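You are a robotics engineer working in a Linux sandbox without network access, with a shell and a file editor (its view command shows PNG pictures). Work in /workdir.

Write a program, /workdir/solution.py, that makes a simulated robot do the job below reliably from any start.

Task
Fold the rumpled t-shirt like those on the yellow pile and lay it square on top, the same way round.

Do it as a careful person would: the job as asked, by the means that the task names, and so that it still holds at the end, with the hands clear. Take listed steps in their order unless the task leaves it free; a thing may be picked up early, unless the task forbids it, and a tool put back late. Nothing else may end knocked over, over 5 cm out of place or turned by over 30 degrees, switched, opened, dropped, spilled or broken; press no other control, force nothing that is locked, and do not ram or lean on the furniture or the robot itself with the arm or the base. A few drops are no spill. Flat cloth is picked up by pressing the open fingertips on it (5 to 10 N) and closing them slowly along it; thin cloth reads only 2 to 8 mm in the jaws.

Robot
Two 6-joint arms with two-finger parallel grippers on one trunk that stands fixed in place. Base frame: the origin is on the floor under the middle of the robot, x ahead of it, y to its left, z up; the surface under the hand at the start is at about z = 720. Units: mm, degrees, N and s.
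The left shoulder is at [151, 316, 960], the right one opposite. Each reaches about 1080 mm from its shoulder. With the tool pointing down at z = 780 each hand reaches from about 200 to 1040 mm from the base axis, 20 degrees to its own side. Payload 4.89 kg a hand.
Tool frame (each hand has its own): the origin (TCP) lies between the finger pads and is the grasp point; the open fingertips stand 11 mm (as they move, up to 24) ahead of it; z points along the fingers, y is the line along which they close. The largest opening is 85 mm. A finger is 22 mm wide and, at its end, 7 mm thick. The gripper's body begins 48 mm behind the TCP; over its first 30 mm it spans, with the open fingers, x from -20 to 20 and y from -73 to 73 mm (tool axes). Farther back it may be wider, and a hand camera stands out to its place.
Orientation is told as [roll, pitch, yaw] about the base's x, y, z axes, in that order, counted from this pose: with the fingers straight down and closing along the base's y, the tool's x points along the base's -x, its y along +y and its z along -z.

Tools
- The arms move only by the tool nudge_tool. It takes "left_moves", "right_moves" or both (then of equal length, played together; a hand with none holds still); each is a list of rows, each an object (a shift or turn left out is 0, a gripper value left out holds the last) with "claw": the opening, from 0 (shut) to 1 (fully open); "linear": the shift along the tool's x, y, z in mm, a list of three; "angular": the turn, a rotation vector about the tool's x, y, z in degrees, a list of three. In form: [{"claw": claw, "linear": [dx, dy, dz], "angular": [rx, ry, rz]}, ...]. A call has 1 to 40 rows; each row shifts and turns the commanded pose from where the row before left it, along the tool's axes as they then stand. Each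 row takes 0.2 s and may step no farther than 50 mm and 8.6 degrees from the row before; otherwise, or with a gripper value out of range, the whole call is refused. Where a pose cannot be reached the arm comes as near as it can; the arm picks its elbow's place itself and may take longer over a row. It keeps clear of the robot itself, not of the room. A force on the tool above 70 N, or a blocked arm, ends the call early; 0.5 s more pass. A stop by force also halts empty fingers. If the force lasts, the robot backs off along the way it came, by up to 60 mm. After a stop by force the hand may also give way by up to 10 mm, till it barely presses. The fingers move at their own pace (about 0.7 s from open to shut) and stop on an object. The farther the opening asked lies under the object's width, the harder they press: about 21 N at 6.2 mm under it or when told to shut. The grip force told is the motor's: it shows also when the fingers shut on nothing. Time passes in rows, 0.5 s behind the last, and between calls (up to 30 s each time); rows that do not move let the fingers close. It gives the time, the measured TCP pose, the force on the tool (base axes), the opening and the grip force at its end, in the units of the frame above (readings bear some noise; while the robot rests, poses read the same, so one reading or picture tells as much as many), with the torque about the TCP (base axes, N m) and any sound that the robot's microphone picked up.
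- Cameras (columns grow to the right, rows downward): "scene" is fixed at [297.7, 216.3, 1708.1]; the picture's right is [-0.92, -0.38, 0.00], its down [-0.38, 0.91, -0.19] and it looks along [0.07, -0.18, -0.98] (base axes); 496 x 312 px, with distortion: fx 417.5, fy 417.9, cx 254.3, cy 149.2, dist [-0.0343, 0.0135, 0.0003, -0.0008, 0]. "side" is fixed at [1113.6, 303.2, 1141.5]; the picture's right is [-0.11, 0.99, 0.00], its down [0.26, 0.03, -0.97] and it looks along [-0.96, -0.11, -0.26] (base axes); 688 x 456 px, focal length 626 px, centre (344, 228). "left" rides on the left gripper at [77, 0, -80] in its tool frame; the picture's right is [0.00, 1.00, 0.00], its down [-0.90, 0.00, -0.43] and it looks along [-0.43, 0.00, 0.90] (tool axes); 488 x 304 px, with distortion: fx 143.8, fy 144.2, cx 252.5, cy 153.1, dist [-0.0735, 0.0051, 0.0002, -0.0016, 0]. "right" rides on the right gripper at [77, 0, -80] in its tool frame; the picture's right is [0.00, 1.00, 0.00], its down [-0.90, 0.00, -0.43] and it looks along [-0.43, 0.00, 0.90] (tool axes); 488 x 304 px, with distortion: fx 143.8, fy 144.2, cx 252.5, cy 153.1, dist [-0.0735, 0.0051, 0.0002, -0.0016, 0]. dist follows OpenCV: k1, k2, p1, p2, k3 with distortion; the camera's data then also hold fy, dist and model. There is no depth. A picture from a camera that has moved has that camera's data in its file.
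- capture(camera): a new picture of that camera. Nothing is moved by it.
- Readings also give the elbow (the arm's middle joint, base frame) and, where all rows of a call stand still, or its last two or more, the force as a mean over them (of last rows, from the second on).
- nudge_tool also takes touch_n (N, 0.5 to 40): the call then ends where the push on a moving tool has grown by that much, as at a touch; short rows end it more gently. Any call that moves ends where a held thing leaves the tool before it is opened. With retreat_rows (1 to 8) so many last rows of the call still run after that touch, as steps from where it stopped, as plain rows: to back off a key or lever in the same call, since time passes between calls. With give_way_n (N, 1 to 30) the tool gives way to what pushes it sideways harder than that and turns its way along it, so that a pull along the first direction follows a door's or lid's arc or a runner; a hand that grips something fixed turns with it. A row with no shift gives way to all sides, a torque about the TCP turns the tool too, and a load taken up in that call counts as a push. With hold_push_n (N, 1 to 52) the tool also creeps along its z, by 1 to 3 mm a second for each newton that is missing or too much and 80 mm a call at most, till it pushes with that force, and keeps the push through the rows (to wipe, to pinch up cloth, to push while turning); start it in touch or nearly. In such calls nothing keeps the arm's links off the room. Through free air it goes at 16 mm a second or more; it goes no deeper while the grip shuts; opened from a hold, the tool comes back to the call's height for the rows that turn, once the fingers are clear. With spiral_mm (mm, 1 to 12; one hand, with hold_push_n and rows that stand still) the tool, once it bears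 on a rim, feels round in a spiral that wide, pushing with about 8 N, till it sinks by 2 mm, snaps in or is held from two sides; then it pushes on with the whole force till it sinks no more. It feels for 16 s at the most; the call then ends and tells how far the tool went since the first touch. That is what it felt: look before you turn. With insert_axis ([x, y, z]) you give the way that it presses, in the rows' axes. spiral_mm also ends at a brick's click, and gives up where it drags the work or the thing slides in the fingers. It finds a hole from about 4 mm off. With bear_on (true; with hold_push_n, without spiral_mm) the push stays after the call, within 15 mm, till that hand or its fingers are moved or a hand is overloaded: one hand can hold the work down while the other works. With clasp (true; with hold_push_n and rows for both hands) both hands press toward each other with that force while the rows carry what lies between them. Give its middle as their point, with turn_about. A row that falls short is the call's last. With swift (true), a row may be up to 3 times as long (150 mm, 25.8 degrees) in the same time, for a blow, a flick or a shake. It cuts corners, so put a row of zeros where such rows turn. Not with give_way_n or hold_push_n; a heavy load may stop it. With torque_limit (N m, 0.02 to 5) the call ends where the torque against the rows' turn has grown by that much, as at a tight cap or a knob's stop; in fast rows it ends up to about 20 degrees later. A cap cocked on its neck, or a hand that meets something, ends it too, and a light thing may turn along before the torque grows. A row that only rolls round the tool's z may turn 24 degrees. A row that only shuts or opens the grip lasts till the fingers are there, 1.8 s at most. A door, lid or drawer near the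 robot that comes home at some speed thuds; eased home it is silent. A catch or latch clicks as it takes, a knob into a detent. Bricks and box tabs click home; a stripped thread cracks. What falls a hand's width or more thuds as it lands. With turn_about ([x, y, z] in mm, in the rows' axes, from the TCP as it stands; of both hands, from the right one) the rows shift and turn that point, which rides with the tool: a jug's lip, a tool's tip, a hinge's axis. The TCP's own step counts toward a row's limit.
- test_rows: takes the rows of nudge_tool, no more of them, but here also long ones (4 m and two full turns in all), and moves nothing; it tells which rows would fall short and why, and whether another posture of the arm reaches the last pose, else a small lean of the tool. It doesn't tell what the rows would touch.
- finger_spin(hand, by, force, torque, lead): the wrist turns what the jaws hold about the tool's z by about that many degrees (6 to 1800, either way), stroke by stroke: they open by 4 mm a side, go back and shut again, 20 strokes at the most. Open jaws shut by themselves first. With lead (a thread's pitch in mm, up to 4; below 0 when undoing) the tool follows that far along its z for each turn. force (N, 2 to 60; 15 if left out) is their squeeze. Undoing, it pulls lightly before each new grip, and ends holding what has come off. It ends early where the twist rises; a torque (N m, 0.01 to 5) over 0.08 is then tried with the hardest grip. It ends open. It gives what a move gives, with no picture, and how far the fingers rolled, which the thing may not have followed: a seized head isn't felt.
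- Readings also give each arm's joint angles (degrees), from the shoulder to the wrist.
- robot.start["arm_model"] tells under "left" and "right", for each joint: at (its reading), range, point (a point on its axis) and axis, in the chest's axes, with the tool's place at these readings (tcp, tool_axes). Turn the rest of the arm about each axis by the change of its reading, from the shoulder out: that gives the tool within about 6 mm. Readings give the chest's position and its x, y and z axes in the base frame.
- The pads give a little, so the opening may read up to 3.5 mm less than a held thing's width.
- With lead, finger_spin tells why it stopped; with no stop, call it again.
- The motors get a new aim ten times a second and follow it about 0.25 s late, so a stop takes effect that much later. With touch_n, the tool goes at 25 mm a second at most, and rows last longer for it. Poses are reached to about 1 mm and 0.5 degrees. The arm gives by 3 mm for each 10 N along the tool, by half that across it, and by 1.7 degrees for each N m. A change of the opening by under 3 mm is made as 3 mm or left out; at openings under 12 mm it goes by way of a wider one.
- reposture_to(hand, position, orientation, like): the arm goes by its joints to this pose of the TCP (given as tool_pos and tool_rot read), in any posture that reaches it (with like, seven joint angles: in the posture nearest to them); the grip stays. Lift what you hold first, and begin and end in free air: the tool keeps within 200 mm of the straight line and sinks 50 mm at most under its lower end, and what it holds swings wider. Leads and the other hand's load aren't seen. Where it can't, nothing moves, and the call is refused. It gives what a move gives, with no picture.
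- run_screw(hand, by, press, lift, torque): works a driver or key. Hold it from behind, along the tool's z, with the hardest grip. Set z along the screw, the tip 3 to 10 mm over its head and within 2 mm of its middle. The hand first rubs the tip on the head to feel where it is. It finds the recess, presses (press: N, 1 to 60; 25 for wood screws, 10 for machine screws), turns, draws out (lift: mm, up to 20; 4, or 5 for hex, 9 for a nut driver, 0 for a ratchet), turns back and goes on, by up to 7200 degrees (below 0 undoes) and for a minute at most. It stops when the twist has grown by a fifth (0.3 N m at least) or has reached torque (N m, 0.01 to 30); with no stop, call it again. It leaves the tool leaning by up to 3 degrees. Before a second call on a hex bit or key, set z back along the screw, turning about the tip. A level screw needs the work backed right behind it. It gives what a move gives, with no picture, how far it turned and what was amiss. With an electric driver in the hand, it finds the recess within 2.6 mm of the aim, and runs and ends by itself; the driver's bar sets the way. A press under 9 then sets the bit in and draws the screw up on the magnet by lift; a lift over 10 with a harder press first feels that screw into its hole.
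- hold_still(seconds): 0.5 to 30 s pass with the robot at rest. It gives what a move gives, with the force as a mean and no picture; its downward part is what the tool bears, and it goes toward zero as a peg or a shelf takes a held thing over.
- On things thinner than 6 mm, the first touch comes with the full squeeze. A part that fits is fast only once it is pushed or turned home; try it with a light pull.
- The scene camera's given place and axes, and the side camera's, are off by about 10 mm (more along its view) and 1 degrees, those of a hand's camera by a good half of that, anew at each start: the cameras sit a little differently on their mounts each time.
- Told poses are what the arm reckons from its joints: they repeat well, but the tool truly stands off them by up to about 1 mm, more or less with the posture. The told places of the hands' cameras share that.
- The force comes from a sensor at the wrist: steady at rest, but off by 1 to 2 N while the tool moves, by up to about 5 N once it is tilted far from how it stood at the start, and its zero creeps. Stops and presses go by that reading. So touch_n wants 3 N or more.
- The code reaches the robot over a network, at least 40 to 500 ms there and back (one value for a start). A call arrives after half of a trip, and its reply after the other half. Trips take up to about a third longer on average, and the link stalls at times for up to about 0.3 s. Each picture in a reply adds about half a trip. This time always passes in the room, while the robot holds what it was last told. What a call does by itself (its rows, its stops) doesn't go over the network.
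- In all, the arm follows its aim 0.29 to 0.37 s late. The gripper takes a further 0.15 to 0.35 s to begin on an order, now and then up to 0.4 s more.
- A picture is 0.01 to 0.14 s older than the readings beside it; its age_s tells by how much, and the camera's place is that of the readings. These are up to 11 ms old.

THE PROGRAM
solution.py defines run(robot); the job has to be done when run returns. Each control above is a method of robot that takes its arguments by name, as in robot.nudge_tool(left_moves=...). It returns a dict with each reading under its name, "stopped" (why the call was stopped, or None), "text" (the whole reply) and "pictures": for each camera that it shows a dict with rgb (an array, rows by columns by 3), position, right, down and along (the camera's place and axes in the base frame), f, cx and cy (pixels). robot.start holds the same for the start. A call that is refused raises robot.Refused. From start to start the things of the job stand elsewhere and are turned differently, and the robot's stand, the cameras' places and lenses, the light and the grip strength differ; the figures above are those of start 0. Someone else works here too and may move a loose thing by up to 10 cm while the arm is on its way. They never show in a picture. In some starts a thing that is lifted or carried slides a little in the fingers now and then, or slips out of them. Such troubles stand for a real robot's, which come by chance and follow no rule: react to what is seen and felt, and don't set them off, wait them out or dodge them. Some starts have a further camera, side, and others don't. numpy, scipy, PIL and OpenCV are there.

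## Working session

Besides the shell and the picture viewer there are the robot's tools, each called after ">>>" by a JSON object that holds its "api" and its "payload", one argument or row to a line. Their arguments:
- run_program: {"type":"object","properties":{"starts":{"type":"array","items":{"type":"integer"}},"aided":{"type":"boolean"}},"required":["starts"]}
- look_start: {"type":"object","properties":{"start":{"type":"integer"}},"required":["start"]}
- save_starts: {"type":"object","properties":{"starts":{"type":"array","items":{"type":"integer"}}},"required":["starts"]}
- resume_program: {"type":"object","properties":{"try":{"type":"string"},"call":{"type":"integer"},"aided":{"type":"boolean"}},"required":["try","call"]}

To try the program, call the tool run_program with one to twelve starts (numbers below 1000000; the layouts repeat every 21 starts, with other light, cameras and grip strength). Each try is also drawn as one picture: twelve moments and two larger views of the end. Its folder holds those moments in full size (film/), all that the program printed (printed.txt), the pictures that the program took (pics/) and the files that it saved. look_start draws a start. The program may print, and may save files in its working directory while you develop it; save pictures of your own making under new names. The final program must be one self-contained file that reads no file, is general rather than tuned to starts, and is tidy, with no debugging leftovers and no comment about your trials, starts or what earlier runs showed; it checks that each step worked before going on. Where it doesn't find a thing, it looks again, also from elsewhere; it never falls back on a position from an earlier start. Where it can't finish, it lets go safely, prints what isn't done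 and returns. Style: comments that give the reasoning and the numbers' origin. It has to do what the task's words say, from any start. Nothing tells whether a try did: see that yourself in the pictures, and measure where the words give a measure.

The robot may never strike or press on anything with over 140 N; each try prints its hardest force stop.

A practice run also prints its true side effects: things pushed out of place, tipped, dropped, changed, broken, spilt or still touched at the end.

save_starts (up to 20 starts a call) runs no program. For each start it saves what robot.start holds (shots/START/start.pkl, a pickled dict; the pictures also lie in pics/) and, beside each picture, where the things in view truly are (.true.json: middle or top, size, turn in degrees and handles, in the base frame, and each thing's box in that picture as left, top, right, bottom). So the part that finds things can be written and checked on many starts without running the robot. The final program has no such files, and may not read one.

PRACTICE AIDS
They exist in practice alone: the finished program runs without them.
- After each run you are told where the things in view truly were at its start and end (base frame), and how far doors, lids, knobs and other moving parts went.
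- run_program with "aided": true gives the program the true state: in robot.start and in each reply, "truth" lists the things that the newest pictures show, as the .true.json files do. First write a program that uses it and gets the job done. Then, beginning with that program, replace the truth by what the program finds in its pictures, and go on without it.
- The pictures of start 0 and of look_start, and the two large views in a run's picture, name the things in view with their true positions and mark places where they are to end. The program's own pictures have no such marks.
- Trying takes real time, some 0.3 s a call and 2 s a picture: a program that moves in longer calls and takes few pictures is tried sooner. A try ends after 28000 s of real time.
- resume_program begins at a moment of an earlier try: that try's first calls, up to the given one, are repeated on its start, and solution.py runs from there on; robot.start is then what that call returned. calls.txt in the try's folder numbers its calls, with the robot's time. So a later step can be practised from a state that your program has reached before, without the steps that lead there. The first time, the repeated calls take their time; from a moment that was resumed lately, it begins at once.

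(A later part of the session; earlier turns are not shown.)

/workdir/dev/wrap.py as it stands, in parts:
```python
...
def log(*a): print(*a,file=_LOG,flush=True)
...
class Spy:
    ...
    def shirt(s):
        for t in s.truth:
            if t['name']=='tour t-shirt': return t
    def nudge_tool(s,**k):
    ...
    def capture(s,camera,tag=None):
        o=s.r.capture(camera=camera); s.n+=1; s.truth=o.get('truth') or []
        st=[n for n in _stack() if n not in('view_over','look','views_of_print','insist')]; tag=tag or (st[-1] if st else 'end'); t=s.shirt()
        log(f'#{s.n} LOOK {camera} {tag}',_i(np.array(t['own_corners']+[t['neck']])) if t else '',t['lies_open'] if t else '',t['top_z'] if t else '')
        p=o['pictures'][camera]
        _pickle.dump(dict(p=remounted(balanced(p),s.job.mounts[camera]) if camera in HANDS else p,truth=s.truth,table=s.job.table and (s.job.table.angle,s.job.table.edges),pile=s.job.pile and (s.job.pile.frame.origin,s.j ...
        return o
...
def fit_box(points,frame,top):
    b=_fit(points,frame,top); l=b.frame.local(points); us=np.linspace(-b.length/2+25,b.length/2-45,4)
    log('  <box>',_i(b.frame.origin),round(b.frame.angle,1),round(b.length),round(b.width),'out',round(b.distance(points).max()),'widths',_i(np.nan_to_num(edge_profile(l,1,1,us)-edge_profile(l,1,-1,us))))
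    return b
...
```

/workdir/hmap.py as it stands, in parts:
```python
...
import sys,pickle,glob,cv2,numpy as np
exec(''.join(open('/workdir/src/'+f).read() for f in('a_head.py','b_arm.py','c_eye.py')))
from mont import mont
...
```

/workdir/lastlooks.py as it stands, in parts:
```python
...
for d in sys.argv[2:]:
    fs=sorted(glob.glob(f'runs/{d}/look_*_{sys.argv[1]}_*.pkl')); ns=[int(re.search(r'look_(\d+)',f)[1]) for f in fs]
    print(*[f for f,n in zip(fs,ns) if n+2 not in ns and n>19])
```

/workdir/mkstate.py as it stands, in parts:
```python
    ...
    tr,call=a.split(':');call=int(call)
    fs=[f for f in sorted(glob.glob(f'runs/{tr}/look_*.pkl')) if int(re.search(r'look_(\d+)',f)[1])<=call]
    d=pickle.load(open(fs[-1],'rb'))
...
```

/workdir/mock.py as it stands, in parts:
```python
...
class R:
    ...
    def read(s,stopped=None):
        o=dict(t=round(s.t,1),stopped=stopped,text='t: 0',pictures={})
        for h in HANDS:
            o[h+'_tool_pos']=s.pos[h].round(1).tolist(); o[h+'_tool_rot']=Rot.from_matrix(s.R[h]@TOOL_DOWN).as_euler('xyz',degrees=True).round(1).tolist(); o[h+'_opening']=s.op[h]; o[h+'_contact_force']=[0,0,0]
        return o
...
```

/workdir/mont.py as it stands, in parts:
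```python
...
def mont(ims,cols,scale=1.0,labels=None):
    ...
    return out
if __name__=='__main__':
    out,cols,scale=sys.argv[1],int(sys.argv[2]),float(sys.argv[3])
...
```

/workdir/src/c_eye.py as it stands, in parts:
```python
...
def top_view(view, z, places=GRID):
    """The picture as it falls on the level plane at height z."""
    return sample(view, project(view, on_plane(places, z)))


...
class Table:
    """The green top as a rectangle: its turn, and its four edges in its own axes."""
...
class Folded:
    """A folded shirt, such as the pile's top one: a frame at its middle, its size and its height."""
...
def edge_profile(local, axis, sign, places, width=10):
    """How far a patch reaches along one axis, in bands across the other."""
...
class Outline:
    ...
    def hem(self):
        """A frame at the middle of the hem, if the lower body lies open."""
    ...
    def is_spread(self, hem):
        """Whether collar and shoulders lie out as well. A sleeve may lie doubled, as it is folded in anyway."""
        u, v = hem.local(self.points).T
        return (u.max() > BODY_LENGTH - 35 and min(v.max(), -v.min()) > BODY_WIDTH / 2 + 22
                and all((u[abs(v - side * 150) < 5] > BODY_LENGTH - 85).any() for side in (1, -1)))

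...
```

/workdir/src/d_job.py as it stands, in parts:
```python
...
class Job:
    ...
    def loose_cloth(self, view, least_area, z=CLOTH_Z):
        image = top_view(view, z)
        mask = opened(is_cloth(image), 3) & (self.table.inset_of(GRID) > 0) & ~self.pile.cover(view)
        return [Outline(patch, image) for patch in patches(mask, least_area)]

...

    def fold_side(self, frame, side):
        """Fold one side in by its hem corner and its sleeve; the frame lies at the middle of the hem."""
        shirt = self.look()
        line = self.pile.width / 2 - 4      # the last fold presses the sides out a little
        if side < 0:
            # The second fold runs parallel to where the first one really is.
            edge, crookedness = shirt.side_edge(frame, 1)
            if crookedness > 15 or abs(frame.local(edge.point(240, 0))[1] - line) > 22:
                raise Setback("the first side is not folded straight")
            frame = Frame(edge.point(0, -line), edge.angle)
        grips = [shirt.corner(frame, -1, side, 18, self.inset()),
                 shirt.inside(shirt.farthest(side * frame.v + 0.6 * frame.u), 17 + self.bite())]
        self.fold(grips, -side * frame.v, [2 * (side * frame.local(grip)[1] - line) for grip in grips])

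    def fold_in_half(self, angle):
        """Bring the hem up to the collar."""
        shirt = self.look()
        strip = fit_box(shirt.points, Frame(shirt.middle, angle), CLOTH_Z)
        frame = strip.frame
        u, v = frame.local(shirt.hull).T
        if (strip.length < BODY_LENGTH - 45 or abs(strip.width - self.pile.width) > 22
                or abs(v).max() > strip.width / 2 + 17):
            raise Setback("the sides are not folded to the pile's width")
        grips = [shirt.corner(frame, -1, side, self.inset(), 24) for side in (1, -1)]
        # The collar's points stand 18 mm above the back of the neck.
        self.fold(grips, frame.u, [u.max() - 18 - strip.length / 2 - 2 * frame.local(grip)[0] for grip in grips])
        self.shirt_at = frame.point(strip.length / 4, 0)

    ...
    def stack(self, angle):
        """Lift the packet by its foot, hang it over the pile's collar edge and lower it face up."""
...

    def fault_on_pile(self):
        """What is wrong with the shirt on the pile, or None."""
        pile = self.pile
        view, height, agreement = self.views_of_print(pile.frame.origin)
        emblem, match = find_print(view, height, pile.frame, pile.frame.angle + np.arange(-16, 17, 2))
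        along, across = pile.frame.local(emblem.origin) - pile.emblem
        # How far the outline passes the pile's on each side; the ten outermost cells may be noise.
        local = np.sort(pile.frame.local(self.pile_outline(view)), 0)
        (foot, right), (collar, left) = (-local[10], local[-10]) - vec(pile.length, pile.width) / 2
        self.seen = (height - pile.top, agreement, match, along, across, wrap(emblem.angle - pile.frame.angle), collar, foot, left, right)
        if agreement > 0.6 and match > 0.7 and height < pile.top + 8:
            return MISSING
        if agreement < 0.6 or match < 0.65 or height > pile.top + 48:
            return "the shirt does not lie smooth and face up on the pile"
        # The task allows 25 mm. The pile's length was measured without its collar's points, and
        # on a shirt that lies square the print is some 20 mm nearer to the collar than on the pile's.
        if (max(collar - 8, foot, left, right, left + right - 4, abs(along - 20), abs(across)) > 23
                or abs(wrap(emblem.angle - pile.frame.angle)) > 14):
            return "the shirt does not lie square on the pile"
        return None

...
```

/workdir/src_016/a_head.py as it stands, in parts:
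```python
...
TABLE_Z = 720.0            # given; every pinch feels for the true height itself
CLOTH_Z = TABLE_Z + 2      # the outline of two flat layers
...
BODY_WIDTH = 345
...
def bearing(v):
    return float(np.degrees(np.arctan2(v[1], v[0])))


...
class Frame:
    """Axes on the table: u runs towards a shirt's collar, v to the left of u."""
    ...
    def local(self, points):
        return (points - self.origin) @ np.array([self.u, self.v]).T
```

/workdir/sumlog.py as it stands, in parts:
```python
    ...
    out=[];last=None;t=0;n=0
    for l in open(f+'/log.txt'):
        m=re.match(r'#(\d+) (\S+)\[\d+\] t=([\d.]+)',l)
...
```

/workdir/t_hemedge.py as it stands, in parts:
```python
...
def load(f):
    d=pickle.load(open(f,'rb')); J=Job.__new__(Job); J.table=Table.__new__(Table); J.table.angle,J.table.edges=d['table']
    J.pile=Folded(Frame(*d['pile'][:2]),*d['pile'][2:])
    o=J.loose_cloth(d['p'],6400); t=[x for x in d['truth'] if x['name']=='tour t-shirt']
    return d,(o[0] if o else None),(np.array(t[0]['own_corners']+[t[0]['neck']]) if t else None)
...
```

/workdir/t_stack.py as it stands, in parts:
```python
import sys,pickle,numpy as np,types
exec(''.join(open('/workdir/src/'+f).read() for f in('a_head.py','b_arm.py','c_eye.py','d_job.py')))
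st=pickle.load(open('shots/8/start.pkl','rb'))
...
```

View /workdir/tmp/a.png

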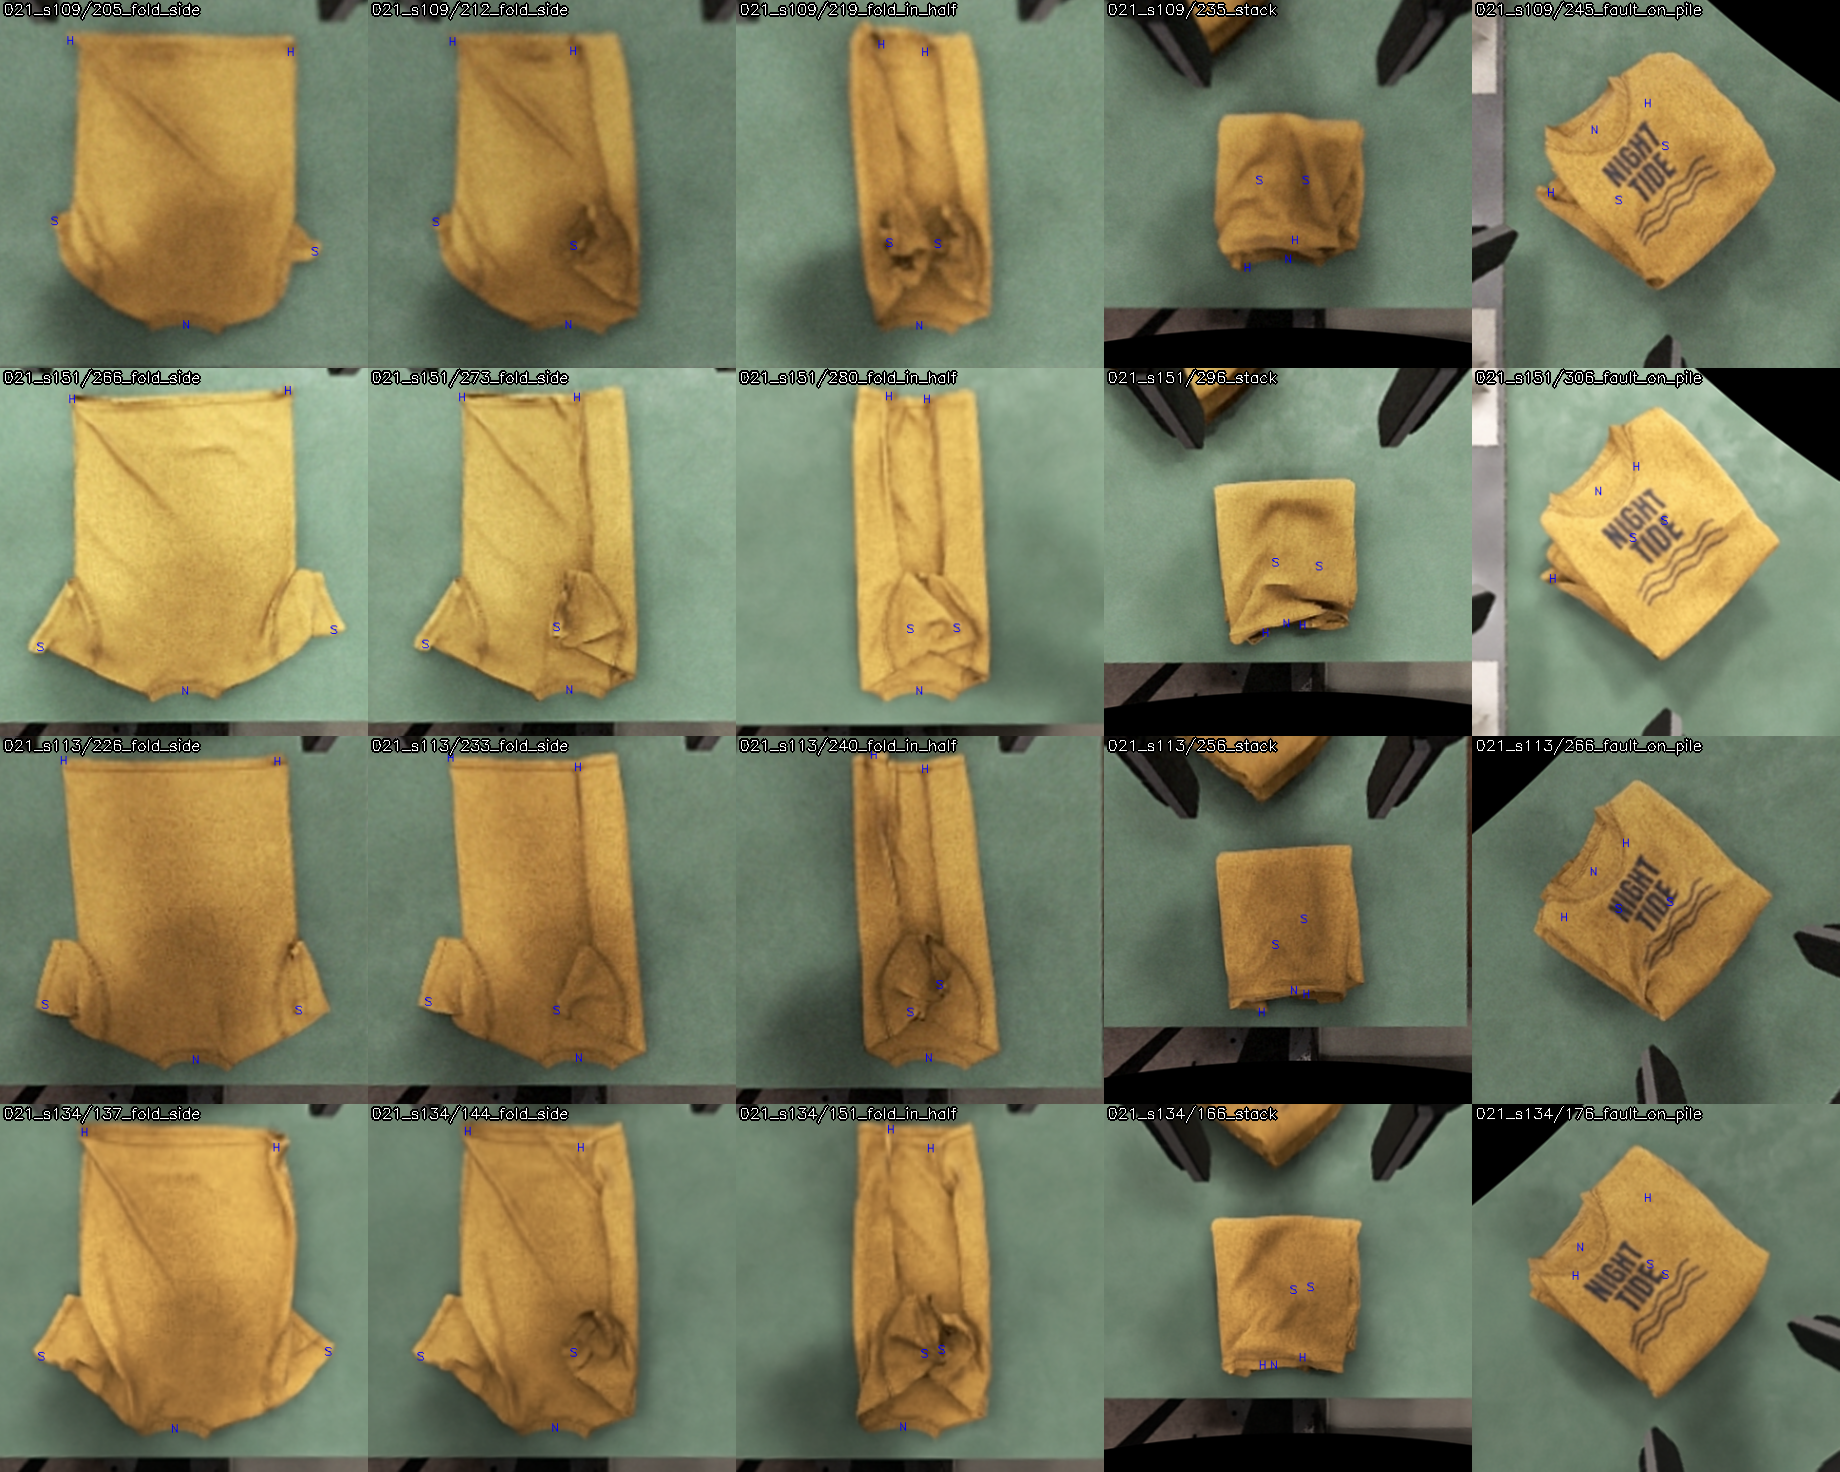

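```bash
cd /workdir; cat > t_gate.py <<'E'
import sys,pickle,glob,re,cv2,numpy as np
exec(''.join(open('/workdir/src/'+f).read() for f in('a_head.py','b_arm.py','c_eye.py','d_job.py')))
from mont import mont
def outline(f,z=CLOTH_Z):
    d=pickle.load(open(f,'rb')); j=Job.__new__(Job); j.table=Table.__new__(Table); j.table.angle,j.table.edges=d['table']; j.pile=Folded(Frame(*d['pile'][:2]),*d['pile'][2:])
    o=j.loose_cloth(d['p'],80*80,z); return d,(o[0] if o else None)
def crop(d,c,r,res,z):
    X,Y=np.meshgrid(np.arange(c[0]+r,c[0]-r,-res),np.arange(c[1]+r,c[1]-r,-res),indexing='ij')
    return top_view(d['p'],z,np.stack([X,Y],-1)).clip(0,255).astype(np.uint8)[...,::-1].copy()
if __name__=='__main__':
  ims=[];labs=[]
  for run in sys.argv[2:]:
    fs=sorted(glob.glob(run+'/look_*.pkl')); tags=[re.search(r'look_\d+_(.*)_(left|right|side|scene)',f)[1] for f in fs]
    res=re.findall(r"<fault_on_pile>.*(\[[^\[]*\])\)",open(run+'/log.txt').read())
    for i,f in enumerate(fs):
        if tags[i]=='fold_side' and tags[i-1]=='flatten':
            j=i
            while j<len(fs) and tags[j]!='flatten': j+=1
            seq=list(zip(tags[i:j],fs[i:j])); st=[g for t,g in seq if t=='stack']; fa=[g for t,g in seq if t=='fault_on_pile']
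            d,o=outline(fs[i-1]); hem=o.hem()
            if not hem: continue
            u,v=hem.local(o.points).T
            ar=[int((s*v>BODY_WIDTH/2+8).sum()*4) for s in(1,-1)]; us=np.arange(35,200,12.)
            w=np.median(edge_profile(hem.local(o.points),1,1,us)-edge_profile(hem.local(o.points),1,-1,us))
            r=res.pop(0) if fa and res else ''
            print(run[5:],fs[i-1][-20:-4],'area',int(o.area),'sleeves',ar,'reach',int(v.max()),int(-v.min()),'len',int(u.max()),'w',int(w),r)
            row=[crop(d,o.middle,290,2,722)]
            if st: d2,o2=outline(st[-1],TABLE_Z+14); row.append(crop(d2,o2.middle,174,1.2,745))
            else: row.append(row[0]*0)
            if fa: d3=pickle.load(open(fa[1] if len(fa)>1 else fa[0],'rb')); row.append(crop(d3,d3['pile'][0],174,1.2,790))
            else: row.append(row[0]*0)
            ims.append(np.hstack([cv2.resize(x,(290,290)) for x in row])); labs.append(run[5:].replace('start','s')+' %d %d'%tuple(ar))
  cv2.imwrite(sys.argv[1],mont(ims,3,0.74,labs))
E
python3 t_gate.py tmp/a.png runs/019_* runs/021_* 2>&1 | cut -c1-220
```

```text
019_start105 062_flatten_left area 174520 sleeves [7560, 5164] reach 264 235 len 483 w 348 [32.0, 0.76, 0.69, 18.97, -1.59, 4.0, 10.52, 9.23, 8.73, -2.08]
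019_start108 101_flatten_left area 175424 sleeves [7872, 5236] reach 266 245 len 482 w 350 [34.0, 0.92, 0.73, 10.81, -5.25, 0.0, 7.29, 10.08, 1.22, 5.33]
019_start110 113_flatten_left area 174060 sleeves [4936, 7900] reach 242 267 len 483 w 348 [34.0, 0.97, 0.8, 29.02, -9.48, -2.0, 10.73, 2.57, 2.37, 0.31]
019_start117 062_flatten_left area 168476 sleeves [1040, 5220] reach 199 225 len 480 w 353 [32.0, 0.95, 0.71, 22.84, -1.25, 6.0, 11.91, 2.66, 7.79, -1.33]
019_start121 065_flatten_left area 166148 sleeves [1972, 2992] reach 212 225 len 485 w 348 [28.0, 0.88, 0.8, 15.54, -19.18, 2.0, 9.12, 12.29, 2.84, 13.2]
019_start122 073_flatten_left area 172520 sleeves [4492, 6896] reach 244 258 len 475 w 354 [36.0, 0.89, 0.73, 14.88, 2.62, 2.0, 4.94, 10.91, 9.22, -1.47]
019_start124 108_flatten_left area 177712 sleeves [6884, 7656] reach 261 263 len 483 w 352 [32.0, 0.87, 0.71, 20.85, -5.67, 8.0, 12.8, 5.75, -0.76, 3.33]
019_start125 102_flatten_left area 173348 sleeves [6840, 3716] reach 263 213 len 483 w 348 [28.0, 0.86, 0.71, 25.03, -7.2, 0.0, 14.24, 2.9, 8.64, 2.07]
021_start106 076_flatten_left area 166672 sleeves [4368, 2000] reach 240 213 len 485 w 350 [38.0, 0.88, 0.73, 22.4, 4.18, 4.0, 16.63, 2.03, 11.71, 1.29]
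021_start106 233_flatten_left area 178320 sleeves [8408, 6204] reach 269 251 len 482 w 353 [34.0, 0.88, 0.71, 14.77, -4.89, 8.0, 10.87, 9.8, 4.05, -0.61]
021_start107 085_flatten_left area 171668 sleeves [5572, 4312] reach 243 236 len 485 w 349 [34.0, 0.93, 0.73, 26.92, -15.22, 0.0, 17.17, -2.91, 10.41, 8.76]
021_start109 85_flatten_right area 172372 sleeves [6036, 4828] reach 251 244 len 485 w 350 
021_start109 03_flatten_right area 153364 sleeves [1060, 1144] reach 212 205 len 463 w 341 [30.0, 0.88, 0.67, 26.56, -2.81, 2.0, 23.18, -5.95, 21.13, 25.89]
021_start111 071_flatten_left area 167936 sleeves [2580, 3560] reach 216 226 len 482 w 347 [32.0, 0.95, 0.79, 22.84, -21.48, 0.0, 10.24, 1.6, -3.29, 11.74]
021_start111 195_flatten_left area 164680 sleeves [3776, 1560] reach 213 197 len 476 w 347 [32.0, 0.95, 0.78, 17.72, -30.15, -6.0, 8.82, 5.47, 7.24, 8.91]
021_start112 073_flatten_left area 179200 sleeves [7720, 7104] reach 268 256 len 485 w 353 [36.0, 0.87, 0.68, 1.46, -10.06, 2.0, 0.1, 12.69, -5.0, -3.63]
021_start113 24_flatten_right area 170816 sleeves [2836, 5452] reach 216 239 len 487 w 348 [32.0, 0.83, 0.71, 1.37, -6.72, 2.0, 2.48, 13.8, 19.39, 6.94]
021_start115 073_flatten_left area 170312 sleeves [7104, 1584] reach 260 217 len 486 w 352 [34.0, 0.93, 0.79, 23.37, 0.17, 6.0, 9.56, -2.43, 18.75, 4.48]
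021_start115 148_flatten_left area 164872 sleeves [4488, 3460] reach 232 216 len 477 w 339 [32.0, 0.96, 0.77, 24.71, -7.89, -4.0, 13.15, 2.35, 8.51, 4.81]
021_start118 073_flatten_left area 179992 sleeves [8104, 7472] reach 266 261 len 480 w 355 
021_start118 189_flatten_left area 155104 sleeves [2080, 804] reach 214 196 len 477 w 323 
021_start118 255_flatten_left area 172040 sleeves [7856, 3300] reach 266 235 len 477 w 351 [32.0, 0.92, 0.71, 15.91, -19.07, 2.0, 13.67, 7.84, -4.13, 10.65]
021_start134 35_flatten_right area 162604 sleeves [2320, 4500] reach 223 243 len 489 w 331 [30.0, 0.87, 0.75, 16.84, 11.66, 6.0, 12.26, 2.3, 11.69, 16.45]
021_start151 57_flatten_right area 166008 sleeves [6092, 1716] reach 249 207 len 485 w 338 
021_start151 64_flatten_right area 167164 sleeves [4456, 4796] reach 240 248 len 478 w 343 [36.0, 0.93, 0.75, 16.63, -6.15, 6.0, 22.62, 1.32, 25.98, 16.33]
```

View /workdir/tmp/a.png

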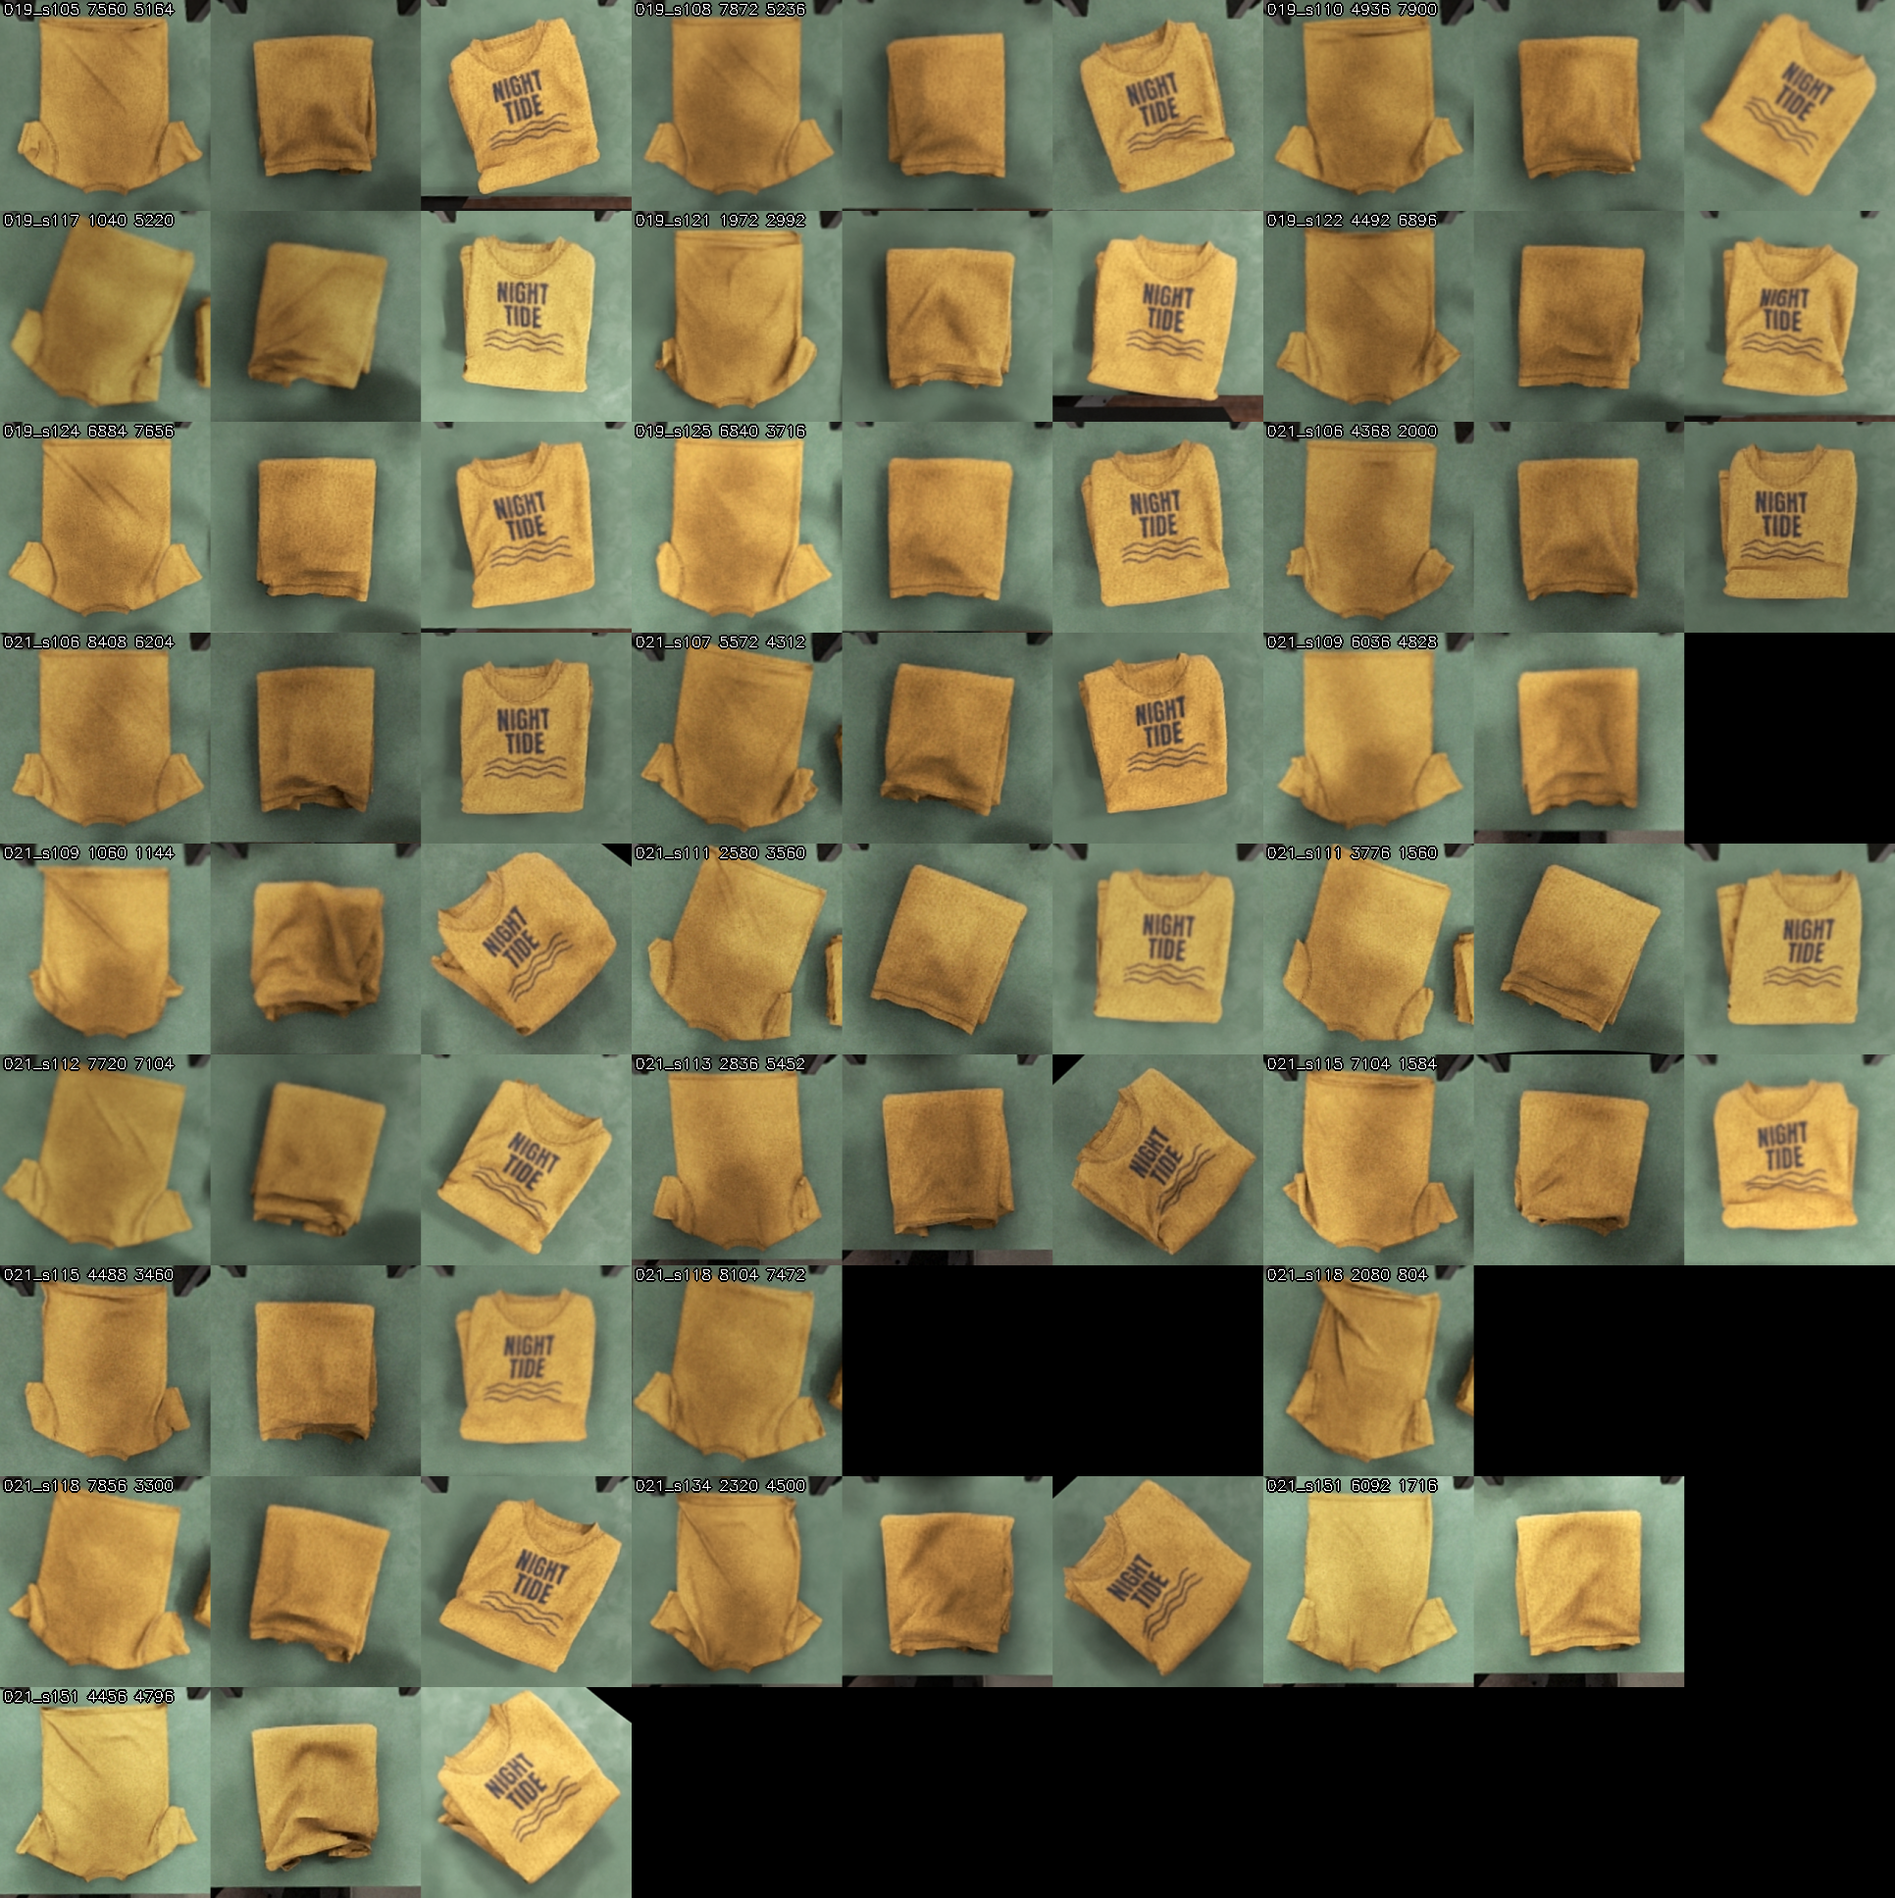

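```bash
cd /workdir; python3 - <<'E'
import sys,glob,re,pickle
sys.argv=['x']
from t_gate import *
ims=[];labs=[]
for run in ['016_start100','016_start87','021_start130','016_start85','021_start111','009_start75','009_start69','021_start106']:
    for f in sorted(glob.glob('runs/'+run+'/look_*flatten*.pkl')):
        try: d,o=outline(f)
        except Exception as e: print(f,e); continue
        if not o or o.area<125000: continue
        hem=o.hem()
        if hem:
            u,v=hem.local(o.points).T
            if u.max()<420 or (o.is_spread(hem) and o.area>163000): continue
        im=crop(d,o.middle,300,2,722)
        t=[x for x in d.get('truth') or [] if x['name']=='tour t-shirt']
        for q,n in zip(t[0]['own_corners']+[t[0]['neck']] if t else [],'HHSSN'): cv2.putText(im,n,(int((o.middle[1]+300-q[1])/2)-4,int((o.middle[0]+300-q[0])/2)+4),0,0.4,(255,0,0),1)
        ims.append(im);labs.append(run.replace('start','s')+'/'+re.search(r'look_(\d+)',f)[1]+' %dk %s'%(o.area/1000,'hem' if hem else ''))
cv2.imwrite('tmp/a.png',mont(ims,7,0.9,labs)); print(len(ims))
E
```

```text
25
```

View /workdir/tmp/a.png

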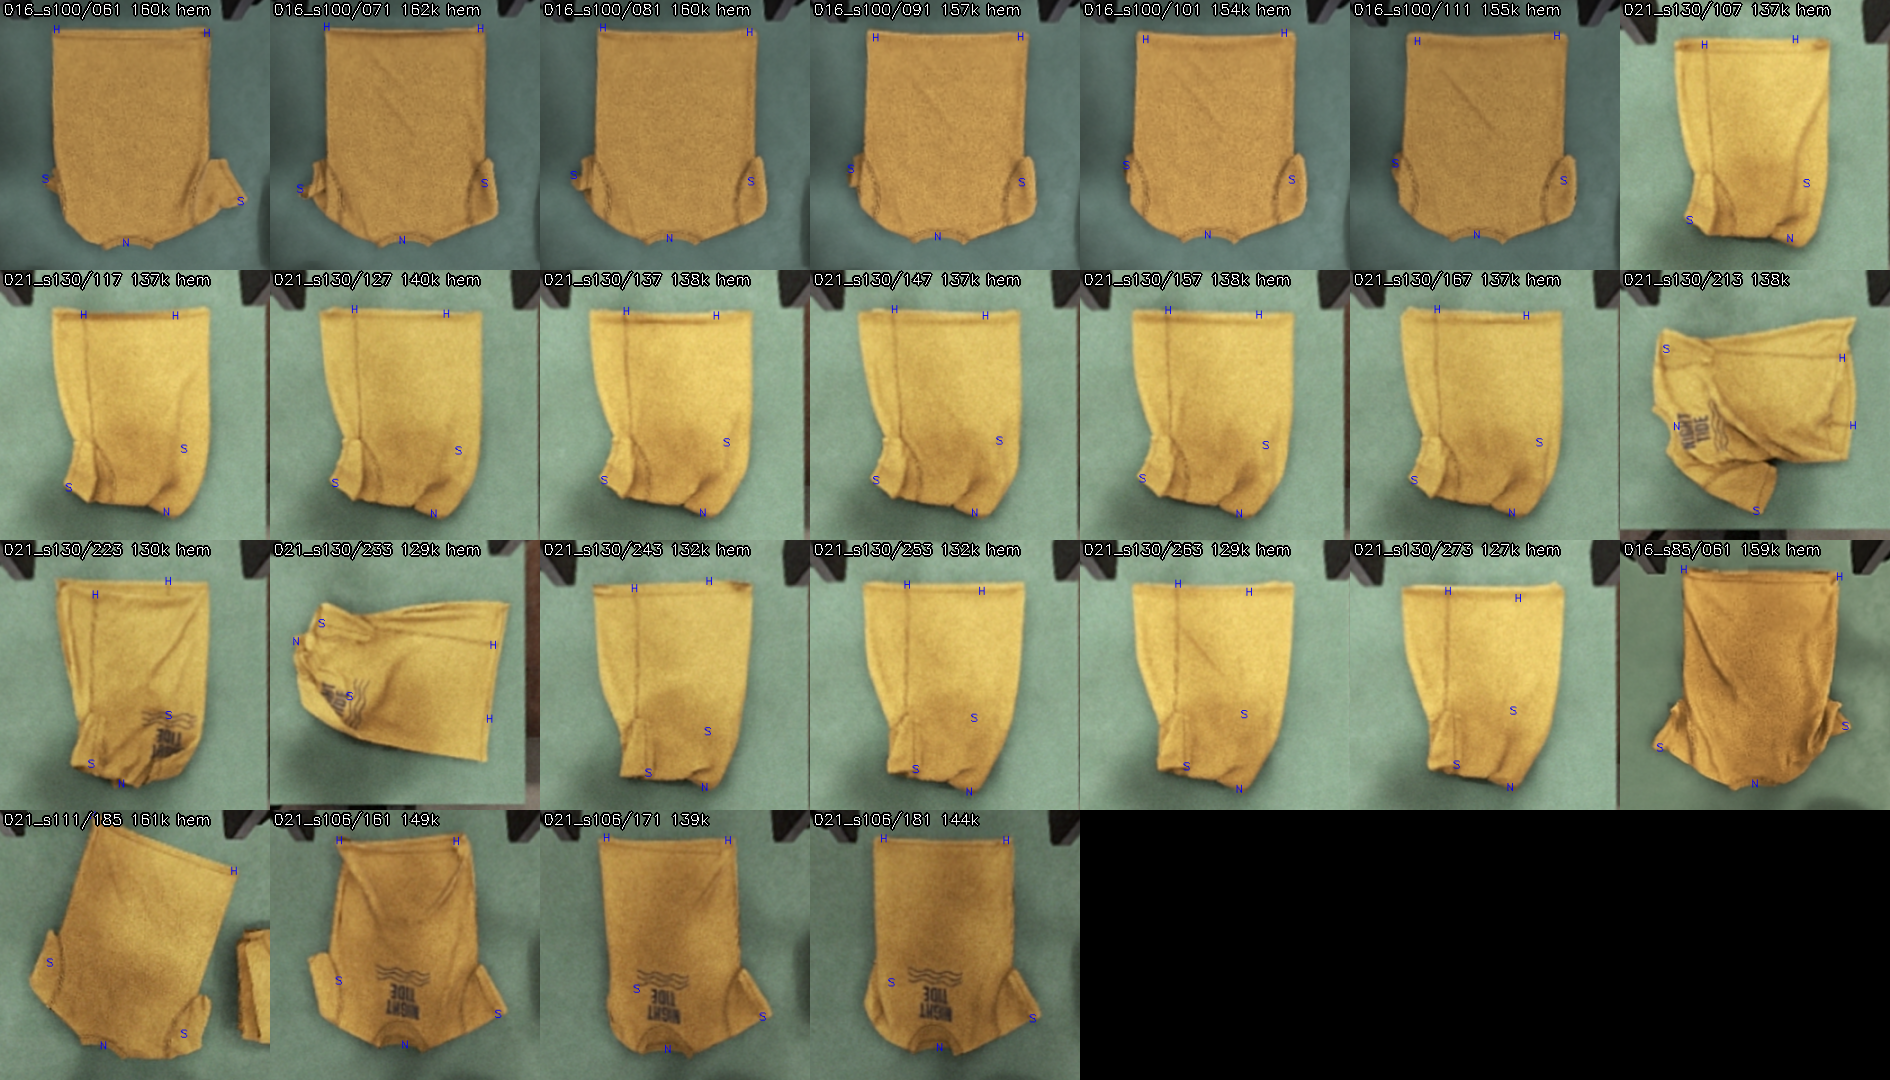

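```bash
cd /workdir; python3 - <<'E'
import sys,glob,re,pickle
from t_gate import *
ims=[];labs=[]
for run in sorted(glob.glob('runs/019_*')+glob.glob('runs/021_*')):
    fs=sorted(glob.glob(run+'/look_*.pkl'))
    for i,f in enumerate(fs):
        if 'fold_in_half' not in f or 'fold_in_half' in fs[i+1]: continue
        d,o=outline(f)
        t=[x for x in d['truth'] if x['name']=='tour t-shirt'][0]
        ang=bearing(np.array(t['neck'][:2])-o.middle)
        b=fit_box(o.points,Frame(o.middle,ang),722); l=b.frame.local(o.points)
        us=np.array([-215,-180,-120,-60,0,60,120,170.])
        L,R=edge_profile(l,1,1,us),edge_profile(l,1,-1,us)
        print(run[5:],f[-30:-22].strip('_lok'),'len',int(b.length),'w',int(b.width),'mid',np.round((L+R)/2).astype(int),'wid',np.round(L-R).astype(int),'neck v',round(b.frame.local(np.array(t['neck'][:2]))[1]))
        im=top_view(d['p'],722,b.frame.origin+np.stack(np.meshgrid(np.arange(270,-270,-1.5),np.arange(140,-140,-1.5),indexing='ij'),-1)@np.array([b.frame.u,b.frame.v])).clip(0,255).astype(np.uint8)[...,::-1].copy()
        ims.append(im);labs.append(run[5:].replace('start','s'))
cv2.imwrite('tmp/a.png',mont(ims,9,1.1,labs))
E
```

```text
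019_start105 078 len 475 w 195 mid [ 0  2 -1 -2 -1  1  2  2] wid [178 184 198 196 196 196 200 200] neck v 9
019_start108 117 len 481 w 190 mid [ 7  6  4  2 -1 -2 -4 -6] wid [174 180 186 190 192 192 198 200] neck v 6
019_start110 129 len 477 w 195 mid [-3 -3 -1  0  0  1 -2 -3] wid [184 186 194 196 196 194 198 196] neck v -3
019_start117 078 len 470 w 197 mid [-4 -5 -4 -4 -1  2  3  8] wid [188 193 198 200 199 195 196 199] neck v -9
019_start121 081 len 479 w 208 mid [-4 -4 -1 -1  1  0 -1  1] wid [198 200 204 210 210 210 210 212] neck v -2
019_start122 089 len 478 w 198 mid [-12 -10  -6   0   0   2   2   2] wid [188 194 200 202 198 199 198 192] neck v -8
019_start124 124 len 480 w 191 mid [ 2  2  2  1  0  0 -1 -1] wid [172 178 184 192 192 192 196 194] neck v 1
019_start125 118 len 476 w 198 mid [-2  0  0  0  0  1  1  1] wid [190 196 202 202 200 196 194 188] neck v 7
021_start106 092 len 475 w 197 mid [ 3  2  2  3  0  0 -1 -1] wid [184 188 196 196 198 196 196 196] neck v -14
021_start106 249 len 479 w 195 mid [-4 -4 -3  0  1  1  2  1] wid [184 188 194 196 196 196 198 194] neck v 1
021_start107 101 len 481 w 195 mid [-7 -6 -3 -2  0  1  3  4] wid [191 197 195 196 197 195 202 199] neck v 13
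021_start109 101 len 475 w 194 mid [-1 -2  1  1  1  2 -1  0] wid [180 188 196 194 194 194 194 196] neck v -16
021_start109 219 len 460 w 204 mid [-17 -14  -9  -5   1   5   7  12] wid [187 198 206 206 204 200 200 192] neck v -2
021_start111 087 len 478 w 199 mid [-4 -3 -4 -2  0  2  4  3] wid [191 194 200 203 207 199 195 195] neck v 5
021_start111 211 len 468 w 195 mid [-3 -1 -2 -3  2  6  4  9] wid [195 196 197 200 193 188 192 184] neck v 25
021_start112 089 len 479 w 188 mid [ 2  2  0 -1 -1  0  0  3] wid [168 173 180 187 189 190 192 196] neck v 10
021_start113 240 len 477 w 197 mid [-5 -3 -3 -3 -1  2  3  5] wid [176 184 191 194 196 201 206 205] neck v 0
021_start115 089 len 476 w 201 mid [ 3  1 -2 -1  0  1  0 -1] wid [174 189 199 202 206 200 201 205] neck v 6
021_start115 164 len 470 w 193 mid [ 0 -1 -2 -1  0  1  8  8] wid [186 186 194 198 194 194 198 196] neck v 15
021_start118 089 len 473 w 187 mid [-1  0  0 -1 -1  1  0  1] wid [168 176 185 188 190 188 191 193] neck v -4
021_start118 271 len 470 w 196 mid [-1  0 -1 -2 -1  1  2  5] wid [184 186 192 199 201 201 202 199] neck v 15
021_start134 151 len 476 w 207 mid [-8 -6 -1 -2 -1  0  2  4] wid [184 190 198 208 214 212 212 200] neck v -28
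021_start151 173 len 478 w 201 mid [ 4  3  2  1  0 -2 -2 -2] wid [190 192 196 200 204 205 208 200] neck v 1
021_start151 280 len 469 w 201 mid [-6 -5 -4 -1 -1  3  5  6] wid [186 192 198 200 202 202 202 204] neck v -2
```

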